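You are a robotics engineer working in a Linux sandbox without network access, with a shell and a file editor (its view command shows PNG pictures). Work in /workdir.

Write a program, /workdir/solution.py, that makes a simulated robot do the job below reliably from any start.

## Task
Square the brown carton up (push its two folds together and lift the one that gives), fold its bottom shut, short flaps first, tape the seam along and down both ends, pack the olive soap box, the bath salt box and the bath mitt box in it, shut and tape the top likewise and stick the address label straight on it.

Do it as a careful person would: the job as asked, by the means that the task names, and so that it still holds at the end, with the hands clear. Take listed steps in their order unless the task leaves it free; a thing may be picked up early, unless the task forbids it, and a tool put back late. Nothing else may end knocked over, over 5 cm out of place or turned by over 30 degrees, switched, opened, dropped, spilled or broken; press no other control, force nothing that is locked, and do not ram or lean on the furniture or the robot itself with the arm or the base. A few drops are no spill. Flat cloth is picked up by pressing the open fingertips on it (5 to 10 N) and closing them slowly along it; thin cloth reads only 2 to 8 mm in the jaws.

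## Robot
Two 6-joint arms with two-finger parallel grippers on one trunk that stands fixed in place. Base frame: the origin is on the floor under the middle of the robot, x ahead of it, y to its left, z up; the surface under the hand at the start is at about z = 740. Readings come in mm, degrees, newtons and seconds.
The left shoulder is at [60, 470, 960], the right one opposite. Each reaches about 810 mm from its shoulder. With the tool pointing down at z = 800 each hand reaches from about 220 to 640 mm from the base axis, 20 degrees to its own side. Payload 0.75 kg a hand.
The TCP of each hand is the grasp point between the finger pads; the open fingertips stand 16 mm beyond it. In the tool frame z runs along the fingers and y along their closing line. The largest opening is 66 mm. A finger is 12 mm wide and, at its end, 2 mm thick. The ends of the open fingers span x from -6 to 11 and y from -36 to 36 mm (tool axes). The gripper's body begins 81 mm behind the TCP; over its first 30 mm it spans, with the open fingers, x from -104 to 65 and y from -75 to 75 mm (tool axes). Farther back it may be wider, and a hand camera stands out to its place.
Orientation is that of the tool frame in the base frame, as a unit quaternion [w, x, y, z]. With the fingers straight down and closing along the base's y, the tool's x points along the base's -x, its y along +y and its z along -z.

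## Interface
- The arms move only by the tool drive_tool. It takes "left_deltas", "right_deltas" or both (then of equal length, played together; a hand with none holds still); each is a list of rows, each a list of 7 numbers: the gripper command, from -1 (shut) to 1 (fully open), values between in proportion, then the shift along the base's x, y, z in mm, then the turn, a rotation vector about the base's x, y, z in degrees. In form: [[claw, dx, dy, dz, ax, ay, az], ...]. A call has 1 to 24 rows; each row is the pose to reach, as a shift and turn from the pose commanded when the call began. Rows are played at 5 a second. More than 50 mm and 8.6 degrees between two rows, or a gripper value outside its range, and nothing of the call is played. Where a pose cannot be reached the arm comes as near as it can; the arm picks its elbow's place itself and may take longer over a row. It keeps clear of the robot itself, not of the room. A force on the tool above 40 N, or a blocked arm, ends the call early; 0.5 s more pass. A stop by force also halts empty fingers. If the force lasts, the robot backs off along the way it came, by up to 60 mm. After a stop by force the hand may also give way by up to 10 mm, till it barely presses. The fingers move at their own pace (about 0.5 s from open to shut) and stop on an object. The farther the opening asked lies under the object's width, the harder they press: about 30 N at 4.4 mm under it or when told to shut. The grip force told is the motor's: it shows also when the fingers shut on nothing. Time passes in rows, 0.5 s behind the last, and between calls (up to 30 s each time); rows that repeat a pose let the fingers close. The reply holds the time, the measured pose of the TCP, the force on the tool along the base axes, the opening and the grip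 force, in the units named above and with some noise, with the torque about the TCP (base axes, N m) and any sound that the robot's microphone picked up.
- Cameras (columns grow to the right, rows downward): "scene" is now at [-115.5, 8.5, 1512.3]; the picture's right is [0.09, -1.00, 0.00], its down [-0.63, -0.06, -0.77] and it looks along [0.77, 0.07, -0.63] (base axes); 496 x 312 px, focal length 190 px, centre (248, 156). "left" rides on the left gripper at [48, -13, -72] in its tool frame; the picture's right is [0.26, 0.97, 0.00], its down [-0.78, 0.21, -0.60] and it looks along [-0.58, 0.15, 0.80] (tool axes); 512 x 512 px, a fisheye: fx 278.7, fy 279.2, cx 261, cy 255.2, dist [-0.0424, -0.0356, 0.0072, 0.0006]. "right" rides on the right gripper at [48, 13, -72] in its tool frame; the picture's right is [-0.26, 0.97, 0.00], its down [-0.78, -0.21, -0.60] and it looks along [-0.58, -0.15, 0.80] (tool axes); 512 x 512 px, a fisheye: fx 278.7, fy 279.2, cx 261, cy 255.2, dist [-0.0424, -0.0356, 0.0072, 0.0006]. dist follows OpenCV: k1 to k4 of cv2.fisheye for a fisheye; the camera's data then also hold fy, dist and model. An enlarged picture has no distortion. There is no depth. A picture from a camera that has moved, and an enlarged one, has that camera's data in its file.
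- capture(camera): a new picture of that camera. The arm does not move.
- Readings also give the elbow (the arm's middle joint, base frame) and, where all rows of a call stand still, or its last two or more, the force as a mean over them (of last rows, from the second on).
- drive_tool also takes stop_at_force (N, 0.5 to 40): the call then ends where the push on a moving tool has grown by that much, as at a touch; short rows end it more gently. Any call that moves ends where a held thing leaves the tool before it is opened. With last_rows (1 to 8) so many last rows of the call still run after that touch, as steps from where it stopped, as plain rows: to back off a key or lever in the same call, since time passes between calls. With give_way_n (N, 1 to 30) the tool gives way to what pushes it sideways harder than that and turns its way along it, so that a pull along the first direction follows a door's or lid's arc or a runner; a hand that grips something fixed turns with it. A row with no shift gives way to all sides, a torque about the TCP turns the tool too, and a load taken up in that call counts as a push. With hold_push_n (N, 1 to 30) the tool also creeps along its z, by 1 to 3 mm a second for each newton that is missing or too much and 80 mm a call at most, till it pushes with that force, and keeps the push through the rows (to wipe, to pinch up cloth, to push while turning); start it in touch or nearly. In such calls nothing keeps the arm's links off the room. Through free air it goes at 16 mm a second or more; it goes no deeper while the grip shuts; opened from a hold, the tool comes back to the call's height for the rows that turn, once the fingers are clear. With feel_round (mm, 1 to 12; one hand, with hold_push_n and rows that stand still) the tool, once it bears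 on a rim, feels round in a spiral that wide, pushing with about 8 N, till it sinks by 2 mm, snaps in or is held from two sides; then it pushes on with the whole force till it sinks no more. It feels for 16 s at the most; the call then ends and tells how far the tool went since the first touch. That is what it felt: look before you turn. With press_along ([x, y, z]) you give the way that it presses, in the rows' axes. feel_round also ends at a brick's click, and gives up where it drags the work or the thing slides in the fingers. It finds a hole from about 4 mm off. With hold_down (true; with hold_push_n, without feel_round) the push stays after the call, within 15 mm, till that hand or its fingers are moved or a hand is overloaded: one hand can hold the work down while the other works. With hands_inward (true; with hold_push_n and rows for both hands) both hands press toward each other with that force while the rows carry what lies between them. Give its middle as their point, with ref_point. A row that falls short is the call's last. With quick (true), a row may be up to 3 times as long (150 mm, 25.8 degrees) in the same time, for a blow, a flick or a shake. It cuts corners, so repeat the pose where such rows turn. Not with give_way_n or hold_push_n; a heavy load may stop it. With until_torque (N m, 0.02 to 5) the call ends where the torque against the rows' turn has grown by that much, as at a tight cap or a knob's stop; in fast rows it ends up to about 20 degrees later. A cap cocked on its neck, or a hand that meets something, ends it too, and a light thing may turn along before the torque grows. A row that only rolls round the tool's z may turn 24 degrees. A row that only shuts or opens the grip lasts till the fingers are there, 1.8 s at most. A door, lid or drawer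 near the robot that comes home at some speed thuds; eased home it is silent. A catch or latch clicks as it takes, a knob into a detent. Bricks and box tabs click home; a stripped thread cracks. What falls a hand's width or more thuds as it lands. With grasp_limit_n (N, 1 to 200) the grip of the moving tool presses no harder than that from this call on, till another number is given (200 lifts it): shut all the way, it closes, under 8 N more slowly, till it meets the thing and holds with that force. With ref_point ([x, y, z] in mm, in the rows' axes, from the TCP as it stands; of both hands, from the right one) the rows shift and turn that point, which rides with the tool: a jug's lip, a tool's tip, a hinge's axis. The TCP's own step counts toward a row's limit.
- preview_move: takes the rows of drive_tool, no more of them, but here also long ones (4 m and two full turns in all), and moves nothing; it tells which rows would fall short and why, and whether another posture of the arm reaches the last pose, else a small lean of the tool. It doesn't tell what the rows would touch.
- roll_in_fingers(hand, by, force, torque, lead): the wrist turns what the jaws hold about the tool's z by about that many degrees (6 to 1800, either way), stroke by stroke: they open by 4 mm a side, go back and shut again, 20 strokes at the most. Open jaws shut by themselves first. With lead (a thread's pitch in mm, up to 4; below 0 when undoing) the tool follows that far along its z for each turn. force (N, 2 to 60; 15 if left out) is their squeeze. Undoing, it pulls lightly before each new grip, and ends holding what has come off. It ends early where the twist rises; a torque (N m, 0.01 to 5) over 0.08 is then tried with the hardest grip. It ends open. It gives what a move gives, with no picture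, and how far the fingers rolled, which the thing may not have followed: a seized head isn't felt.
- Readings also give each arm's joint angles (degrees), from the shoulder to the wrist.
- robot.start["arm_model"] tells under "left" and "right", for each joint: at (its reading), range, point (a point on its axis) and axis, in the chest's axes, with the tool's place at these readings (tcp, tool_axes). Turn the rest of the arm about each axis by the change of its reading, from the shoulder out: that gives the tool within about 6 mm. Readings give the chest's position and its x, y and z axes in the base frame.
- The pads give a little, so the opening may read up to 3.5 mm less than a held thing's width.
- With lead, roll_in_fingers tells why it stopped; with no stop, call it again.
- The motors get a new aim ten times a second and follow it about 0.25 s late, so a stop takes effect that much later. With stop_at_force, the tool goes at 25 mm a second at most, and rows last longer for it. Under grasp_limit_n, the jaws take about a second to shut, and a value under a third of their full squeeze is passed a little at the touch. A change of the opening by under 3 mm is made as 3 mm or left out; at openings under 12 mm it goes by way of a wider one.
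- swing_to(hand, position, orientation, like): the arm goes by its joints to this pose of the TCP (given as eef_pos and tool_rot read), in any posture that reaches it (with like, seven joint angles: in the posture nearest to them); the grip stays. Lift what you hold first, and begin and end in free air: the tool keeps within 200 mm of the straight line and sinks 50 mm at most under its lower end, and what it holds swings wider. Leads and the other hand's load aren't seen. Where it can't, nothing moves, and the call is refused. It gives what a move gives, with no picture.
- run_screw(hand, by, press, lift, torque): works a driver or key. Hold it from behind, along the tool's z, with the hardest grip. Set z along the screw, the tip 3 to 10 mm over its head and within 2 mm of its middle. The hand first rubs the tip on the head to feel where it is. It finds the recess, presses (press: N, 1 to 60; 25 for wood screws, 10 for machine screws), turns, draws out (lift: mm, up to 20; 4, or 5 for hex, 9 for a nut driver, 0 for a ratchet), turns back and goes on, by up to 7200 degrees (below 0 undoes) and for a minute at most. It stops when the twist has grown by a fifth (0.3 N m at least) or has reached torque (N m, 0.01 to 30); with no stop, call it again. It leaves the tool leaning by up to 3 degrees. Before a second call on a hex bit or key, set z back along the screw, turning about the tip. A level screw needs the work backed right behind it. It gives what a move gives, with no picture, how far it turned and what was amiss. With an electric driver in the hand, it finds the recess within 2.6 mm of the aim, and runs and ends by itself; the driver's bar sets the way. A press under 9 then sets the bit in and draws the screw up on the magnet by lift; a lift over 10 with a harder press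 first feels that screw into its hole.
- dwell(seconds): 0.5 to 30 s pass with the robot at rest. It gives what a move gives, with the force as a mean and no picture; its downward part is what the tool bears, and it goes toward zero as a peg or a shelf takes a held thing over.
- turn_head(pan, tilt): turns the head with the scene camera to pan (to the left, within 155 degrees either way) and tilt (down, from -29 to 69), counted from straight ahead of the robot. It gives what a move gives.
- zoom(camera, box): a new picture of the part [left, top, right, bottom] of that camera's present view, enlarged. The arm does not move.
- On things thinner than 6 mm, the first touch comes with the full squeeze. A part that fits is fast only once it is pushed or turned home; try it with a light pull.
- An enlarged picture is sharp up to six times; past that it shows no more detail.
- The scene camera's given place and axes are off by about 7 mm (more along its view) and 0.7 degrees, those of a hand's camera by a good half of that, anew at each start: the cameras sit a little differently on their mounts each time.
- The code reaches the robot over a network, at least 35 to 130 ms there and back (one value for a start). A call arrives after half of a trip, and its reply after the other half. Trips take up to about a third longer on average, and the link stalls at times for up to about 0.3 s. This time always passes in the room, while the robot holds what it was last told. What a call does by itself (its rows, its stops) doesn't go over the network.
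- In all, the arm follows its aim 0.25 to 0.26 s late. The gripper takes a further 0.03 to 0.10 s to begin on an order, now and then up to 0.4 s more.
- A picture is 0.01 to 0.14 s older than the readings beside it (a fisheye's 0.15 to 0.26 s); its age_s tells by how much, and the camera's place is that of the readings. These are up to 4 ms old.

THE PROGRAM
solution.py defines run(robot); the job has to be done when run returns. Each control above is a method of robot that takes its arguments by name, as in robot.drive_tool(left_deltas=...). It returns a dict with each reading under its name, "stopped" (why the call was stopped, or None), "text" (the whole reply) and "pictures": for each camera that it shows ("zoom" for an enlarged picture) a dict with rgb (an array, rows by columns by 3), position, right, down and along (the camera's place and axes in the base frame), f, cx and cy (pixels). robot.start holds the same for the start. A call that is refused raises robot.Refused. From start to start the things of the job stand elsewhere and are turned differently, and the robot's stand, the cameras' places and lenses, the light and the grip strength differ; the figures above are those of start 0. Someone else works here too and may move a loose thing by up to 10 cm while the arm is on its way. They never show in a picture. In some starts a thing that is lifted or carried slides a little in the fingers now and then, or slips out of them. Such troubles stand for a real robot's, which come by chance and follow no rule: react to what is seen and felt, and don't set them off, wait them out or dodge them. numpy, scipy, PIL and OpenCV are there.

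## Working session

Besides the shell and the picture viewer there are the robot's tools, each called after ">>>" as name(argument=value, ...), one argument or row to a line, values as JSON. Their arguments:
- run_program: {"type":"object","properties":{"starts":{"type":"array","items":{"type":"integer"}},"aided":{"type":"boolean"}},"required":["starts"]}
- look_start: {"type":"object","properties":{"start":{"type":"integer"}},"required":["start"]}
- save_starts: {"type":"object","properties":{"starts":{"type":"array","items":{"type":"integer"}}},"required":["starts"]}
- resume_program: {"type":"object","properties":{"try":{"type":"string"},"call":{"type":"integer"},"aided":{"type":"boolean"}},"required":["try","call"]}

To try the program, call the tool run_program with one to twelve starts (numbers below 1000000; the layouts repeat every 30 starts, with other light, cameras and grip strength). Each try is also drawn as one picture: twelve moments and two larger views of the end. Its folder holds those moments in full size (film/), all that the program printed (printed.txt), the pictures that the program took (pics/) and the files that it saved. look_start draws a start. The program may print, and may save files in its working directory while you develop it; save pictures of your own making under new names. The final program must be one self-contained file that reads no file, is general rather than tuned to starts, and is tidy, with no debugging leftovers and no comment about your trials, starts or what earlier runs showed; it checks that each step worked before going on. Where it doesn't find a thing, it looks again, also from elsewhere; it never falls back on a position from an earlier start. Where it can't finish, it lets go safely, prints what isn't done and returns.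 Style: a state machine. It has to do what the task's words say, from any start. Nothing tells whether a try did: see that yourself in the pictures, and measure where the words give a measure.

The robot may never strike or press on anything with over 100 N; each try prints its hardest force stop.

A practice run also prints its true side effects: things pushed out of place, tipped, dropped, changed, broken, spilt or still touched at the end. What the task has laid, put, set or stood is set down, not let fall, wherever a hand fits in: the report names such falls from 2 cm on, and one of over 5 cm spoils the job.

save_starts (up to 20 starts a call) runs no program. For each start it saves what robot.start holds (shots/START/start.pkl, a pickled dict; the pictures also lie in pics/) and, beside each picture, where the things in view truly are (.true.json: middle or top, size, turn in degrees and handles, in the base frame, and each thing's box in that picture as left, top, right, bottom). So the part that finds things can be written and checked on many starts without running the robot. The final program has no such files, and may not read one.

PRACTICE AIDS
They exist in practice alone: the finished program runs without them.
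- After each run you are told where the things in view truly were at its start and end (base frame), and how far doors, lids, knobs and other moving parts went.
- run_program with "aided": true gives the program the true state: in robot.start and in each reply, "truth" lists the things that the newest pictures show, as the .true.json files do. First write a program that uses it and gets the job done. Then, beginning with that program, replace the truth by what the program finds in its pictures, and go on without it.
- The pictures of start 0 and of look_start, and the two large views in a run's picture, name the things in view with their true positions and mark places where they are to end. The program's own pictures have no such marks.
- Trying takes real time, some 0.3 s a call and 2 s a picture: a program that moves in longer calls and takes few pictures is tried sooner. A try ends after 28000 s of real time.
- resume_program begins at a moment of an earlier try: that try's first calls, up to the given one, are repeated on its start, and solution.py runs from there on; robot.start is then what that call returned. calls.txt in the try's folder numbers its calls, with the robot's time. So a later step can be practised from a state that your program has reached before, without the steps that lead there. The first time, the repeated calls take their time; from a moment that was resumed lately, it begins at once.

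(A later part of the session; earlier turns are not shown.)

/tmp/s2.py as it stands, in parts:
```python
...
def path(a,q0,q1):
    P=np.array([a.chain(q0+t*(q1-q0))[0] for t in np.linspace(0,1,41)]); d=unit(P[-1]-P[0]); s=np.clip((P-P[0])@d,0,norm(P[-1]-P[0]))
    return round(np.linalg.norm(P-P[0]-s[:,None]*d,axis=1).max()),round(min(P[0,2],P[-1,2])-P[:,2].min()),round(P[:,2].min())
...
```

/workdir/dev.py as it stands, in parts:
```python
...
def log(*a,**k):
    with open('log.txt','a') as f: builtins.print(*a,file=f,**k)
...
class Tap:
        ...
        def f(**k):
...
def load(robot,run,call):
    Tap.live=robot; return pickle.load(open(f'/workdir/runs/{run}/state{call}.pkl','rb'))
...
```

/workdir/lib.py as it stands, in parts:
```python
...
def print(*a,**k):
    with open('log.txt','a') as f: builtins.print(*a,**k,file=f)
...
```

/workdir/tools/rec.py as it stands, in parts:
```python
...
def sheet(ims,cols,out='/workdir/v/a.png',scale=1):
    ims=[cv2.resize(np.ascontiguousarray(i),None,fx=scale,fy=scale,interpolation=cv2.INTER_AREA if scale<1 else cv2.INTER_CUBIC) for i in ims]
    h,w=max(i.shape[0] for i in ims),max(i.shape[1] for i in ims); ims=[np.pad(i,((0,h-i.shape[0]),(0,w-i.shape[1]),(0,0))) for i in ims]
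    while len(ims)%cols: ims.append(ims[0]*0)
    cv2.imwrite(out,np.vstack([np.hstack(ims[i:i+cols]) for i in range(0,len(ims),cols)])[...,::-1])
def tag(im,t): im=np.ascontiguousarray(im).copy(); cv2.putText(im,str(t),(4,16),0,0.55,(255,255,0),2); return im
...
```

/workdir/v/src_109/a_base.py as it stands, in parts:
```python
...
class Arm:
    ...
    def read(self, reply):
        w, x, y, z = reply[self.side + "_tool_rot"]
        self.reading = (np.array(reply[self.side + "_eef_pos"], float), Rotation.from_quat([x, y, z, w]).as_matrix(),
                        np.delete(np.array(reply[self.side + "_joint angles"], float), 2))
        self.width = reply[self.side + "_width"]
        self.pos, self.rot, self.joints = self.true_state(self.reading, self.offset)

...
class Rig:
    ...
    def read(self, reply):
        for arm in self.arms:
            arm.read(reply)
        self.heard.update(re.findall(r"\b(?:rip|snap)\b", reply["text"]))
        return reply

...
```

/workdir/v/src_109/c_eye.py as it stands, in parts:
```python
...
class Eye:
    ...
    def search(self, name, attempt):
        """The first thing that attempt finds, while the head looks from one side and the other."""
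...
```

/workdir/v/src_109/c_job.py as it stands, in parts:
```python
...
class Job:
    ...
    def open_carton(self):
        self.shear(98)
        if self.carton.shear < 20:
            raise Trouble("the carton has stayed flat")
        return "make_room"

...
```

View /workdir/v/a.png

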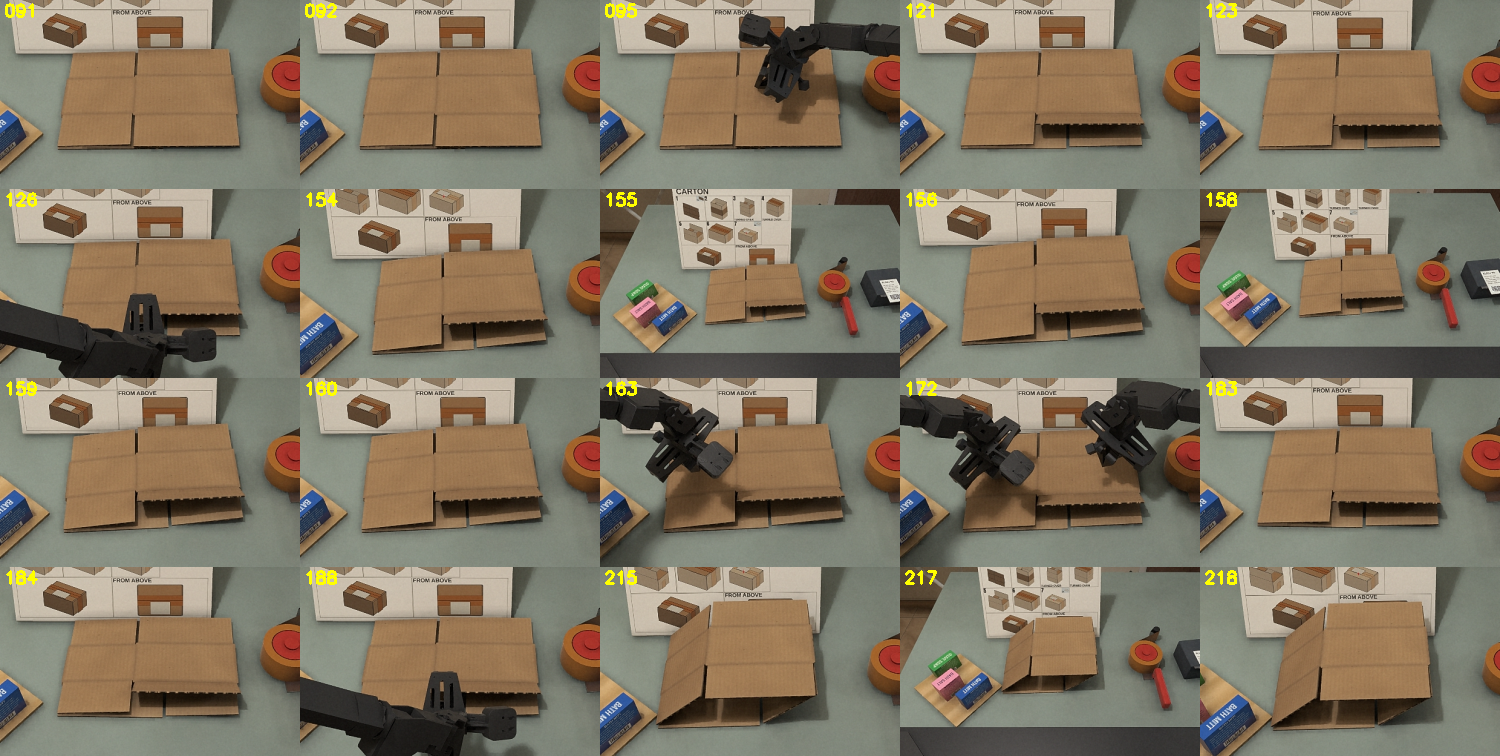

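```bash
cd /workdir
python3 - <<'E'
import glob,re
o=[]
for d in sorted(glob.glob('/workdir/runs/09[3568]_*')+glob.glob('/workdir/runs/10[0348]_*')+glob.glob('/workdir/runs/099_*')):
    t=open(d+'/log.txt').read(); s=int(d.split('start')[1])
    for seg in re.findall(r'== open_carton.*?(?=\n== )',t,re.S):
        p=re.search(r'pin (\d+) (-?\d+)',seg); c=re.search(r'conf.*?B\((.*?)\).*',seg); pu=re.search(r'pushed.*?th=(\d+) B\((.*?)\)',seg); l=re.findall(r'(?:look|wide).*?th=(\d+) B\((.*?)\)',seg)
        if p and pu and l: o.append((int(p[2]),int(p[1]),s%30,c[1].split(',')[2],pu[1],pu[2].split(',')[2],l[-1][0],l[-1][1].split(',')[2]))
print('overhang,pin x,layout,flap before,th pushed,flap pushed,th after,flap after',len(o))
for r in sorted(o,reverse=True)[:14]: print(*r,end=' | ')
print(); print('flap pushed/after, worst:',sorted(o,key=lambda r:-int(r[7]))[:6]); print('th after, worst:',sorted(o,key=lambda r:int(r[6]))[:4])
E
sed -n '/^class Lane/,/def taping_place/p' src/b_model.py | cut -c1-150; sed -n '/    def survey/,/    def bend_flap/p' src/c_job.py; python3 - <<'E'
import sys; sys.path.insert(0,'/workdir/tools')
from rec import *
fs=[f for f in sorted(glob.glob('/workdir/runs/110_start811171/pics/*_zoom.png')) if int(f[-12:-9])>395]
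fs=[f for f in fs if __import__('json').load(open(f[:-3]+'json'))['f']>900][-12:]
sheet([tag(cv2.resize(cv2.imread(f)[...,::-1],(248,156),interpolation=cv2.INTER_AREA),f[-12:-9]) for f in fs],6)
E
```

```text
overhang,pin x,layout,flap before,th pushed,flap pushed,th after,flap after 67
-14 349 5 -48 100 -53 44 -51 | -18 426 4 -36 97 -39 32 -36 | -18 409 10 -36 97 -40 41 -36 | -18 408 10 -36 96 -40 30 -36 | -18 407 10 -18 98 -40 43 -36 | -18 406 10 -36 98 -40 41 -36 | -18 404 0 -36 98 -38 29 -36 | -18 403 0 -36 98 -40 30 -36 | -18 402 0 -39 98 -40 42 -36 | -18 402 0 -36 98 -39 32 -36 | -18 402 0 -36 97 -40 32 -36 | -18 395 10 -24 96 -46 30 -42 | -18 393 4 -36 98 -39 31 -36 | -18 392 27 -39 98 -41 32 -36 | 
flap pushed/after, worst: [(-18, 356, 16, '-36', '99', '-41', '44', '-36'), (-18, 389, 17, '-36', '100', '-41', '44', '-36'), (-18, 363, 19, '-36', '99', '-40', '42', '-36'), (-18, 408, 10, '-36', '96', '-40', '30', '-36'), (-18, 369, 24, '-36', '98', '-40', '34', '-36'), (-18, 406, 10, '-36', '98', '-40', '41', '-36')]
th after, worst: [(-18, 404, 0, '-36', '98', '-38', '29', '-36'), (-18, 375, 9, '-54', '99', '-50', '29', '-51'), (-18, 408, 10, '-36', '96', '-40', '30', '-36'), (-18, 369, 26, '-54', '100', '-52', '30', '-51')]
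class Lane:
    """The free part of the table: x of its front and back, the least x for pinning a flap, and what bounds it on either side."""
    front: float
    back: float
    pin: float
    gun: Gun
    boxes: list

    def __post_init__(self):
        """Where the leaflet leaves too little room, the carton may nudge it back, by 25 mm at most."""
        self.back = float(np.clip(self.pin + 218, self.back, self.back + 25))

    @property
    def gun_side(self):
        return (self.gun.origin + self.gun.axes @ ROLL)[1] + ROLL_RADIUS

    @property
    def box_side(self):
        return min(box.corners[:, 1].min() for box in self.boxes)

    @property
    def board(self):
        """Points round the board that the boxes stand on."""
        return outline(np.mean([box.top for box in self.boxes], axis=0), self.boxes[0].yaw, BOARD)

    @property
    def nearest(self):
        """Least x of a lying carton's middle that leaves room for a hand in front of it."""
        return max(self.front + 142, self.pin + 114)

    def room(self, aims):
        """How near to the boxes and the tape gun a hand's body comes at these aims."""
        points = np.vstack([aim.pos + HAND_CORNERS @ aim.rot.T for aim in aims])
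        gaps = [np.abs((points - box.top) @ turn(EZ, box.yaw)) - vec(*box.kind.size[:2], 0) / 2 for box in self.boxes]
        for gap, box in zip(gaps, self.boxes):
            gap[:, 2] = points[:, 2] - box.top[2]
        local = (points - self.gun.origin) @ self.gun.axes
        gaps += [np.abs(local - (-94, -18, 0)) - (59, 11, 15),
                 np.column_stack([np.hypot(*(local - ROLL)[:, :2].T) - ROLL_RADIUS, local[:, 2] - 29])]
        return min(gap.max(axis=1).min() for gap in gaps)

    def flat_place(self, carton):
        """Where the flat carton lies free, with room for a finger beside its right fold; None if it does so now."""
        gun = self.gun
        roll = gun.origin + (ROLL + ROLL_RADIUS * np.array([heading(a) for a in range(0, 360, 10)])) @ gun.axes.T
        handle = outline(gun.origin + gun.axes @ vec(-94, -18, 0), bearing(gun.axes[:, 0]), (118, 22))
        things = np.vstack([self.board, roll, handle])

        def cost(place):
            x, y, yaw = place
            local = (things - (x, y, 0)) @ turn(EZ, yaw)
            beyond = np.abs(local[:, :2] - (WIDTH / 2, 0)) - ((LENGTH + WIDTH) / 2, HEIGHT / 2 + FLAP)
            finger = np.hypot(local[:, 0] - LENGTH / 2 - WIDTH - 18, local[:, 1] + 34).min()
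            far = x + HEIGHT / 2 + FLAP + max(-100 * cos(yaw), 240 * cos(yaw))
            lacking = vec(14 - beyond.max(axis=1).min(), 42 - finger, far + 8 - self.back, self.nearest - x - 60 * cos(yaw))
            astray = vec((x - self.nearest) / 4, (y - 40) / 25, (yaw + 90) / 1.5)
            return np.sum(np.maximum(lacking, 0) ** 2 * (1, 1, 6, 1)) + np.sum(astray ** 2)

        x, y, yaw = min(itertools.product(range(410, 496, 6), range(-60, 280, 6), (-98, -94, -90, -86, -82)), key=cost)
        if cost((*carton.origin[:2], bearing(carton.axes[:, 0]))) > cost((x, y, yaw)) + 45:
            return Carton(vec(x, y, TABLE + CARD), turn(EZ, yaw))

    def squaring_place(self):
        low, high = self.gun_side + 205, self.box_side - 215
        x = min(self.nearest, self.back - 119)
        return vec(x, np.clip(0, low, high) if low < high else (low + high) / 2, TABLE + CARD)

    def standing_place(self, wish, leftmost):
        """A spot for the standing carton and the heading of its seam."""
        x = max(360, self.front + 86)
        y = max(min(wish - (x - 360) / 2, leftmost), (self.gun.origin + self.gun.axes @ GUN_GRASP)[1] + 218)
        return vec(x, y, TABLE), WORK_HEADING + 0.06 * max(y, 0)

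    def taping_place(self):
    def survey(self):
        self.review = "survey"
        self.lane = self.eye.lane(self.left.nearest_press(tool(0, 44, 90), PIN_FORCE))
        self.carton = self.eye.flat_carton()
        self.review = "review_squaring"
        return "slide_flat"

    def slide_flat(self):
        """Draw the flat carton to where both hands can work on it."""
        rig, carton, goal = self.rig, self.carton, self.lane.flat_place(self.carton)
        if goal is None or self.attempt % 4 == 0:
            return "raise_flap"
        routes = {}
        for arm, along in ((self.left, -35), (self.right, 175)):
            spot = carton.point(along, 0, 8)
            path = [middle + spin @ (spot - carton.middle)
                    for spin, middle in (between(carton, goal, share) for share in np.linspace(0, 1, 6))]
            toward = bearing(path[3] - arm.shoulder)
            routes[arm] = choose(arm, ([tip_at(p, tool(toward, tilt, 90), grip=SHUT) for p in path]
                                       for tilt in (12, 22, 32, 40, 46)))
        for arm, route in routes.items():
            self.arrive(arm, replace(route[0], pos=route[0].pos + 20 * EZ))
            self.confirm_carton()
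            drop = self.touch_down(arm, route[0].pos + TIP * route[0].rot[:, 2], route[0].rot) - TABLE - 11.5
            pull = 3 * unit(route[-1].pos - route[0].pos)
            routes[arm] = [replace(aim, pos=aim.pos + drop * EZ, load=wrench(min(i, 1) * pull - 7 * EZ))
                           for i, aim in enumerate(route)]
        rig.move(routes, step=8, pause=2)
        rig.relax(*rig.arms)
        rig.move({arm: Aim(arm.pos + 70 * EZ) for arm in rig.arms})
        self.stand_back(replace(goal, flaps=carton.flaps))
        return "slide_flat"

    def bend_flap(self, goal, push, ajar):
```

View /workdir/v/a.png

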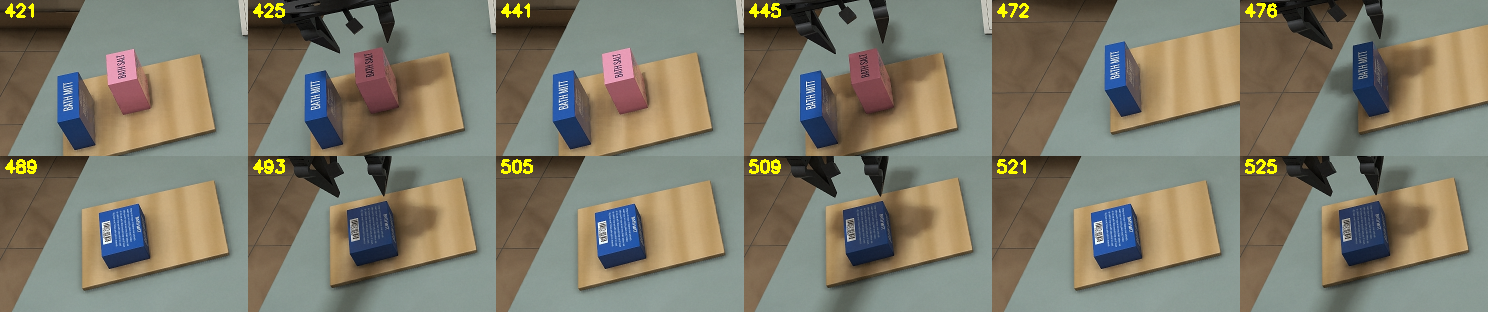

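```bash
cd /workdir && wc -l src/* solution.py
```

```text
   524 src/a_base.py
   285 src/b_model.py
   496 src/c_eye.py
  1198 src/c_job.py
  2458 solution.py
  4961 total
```

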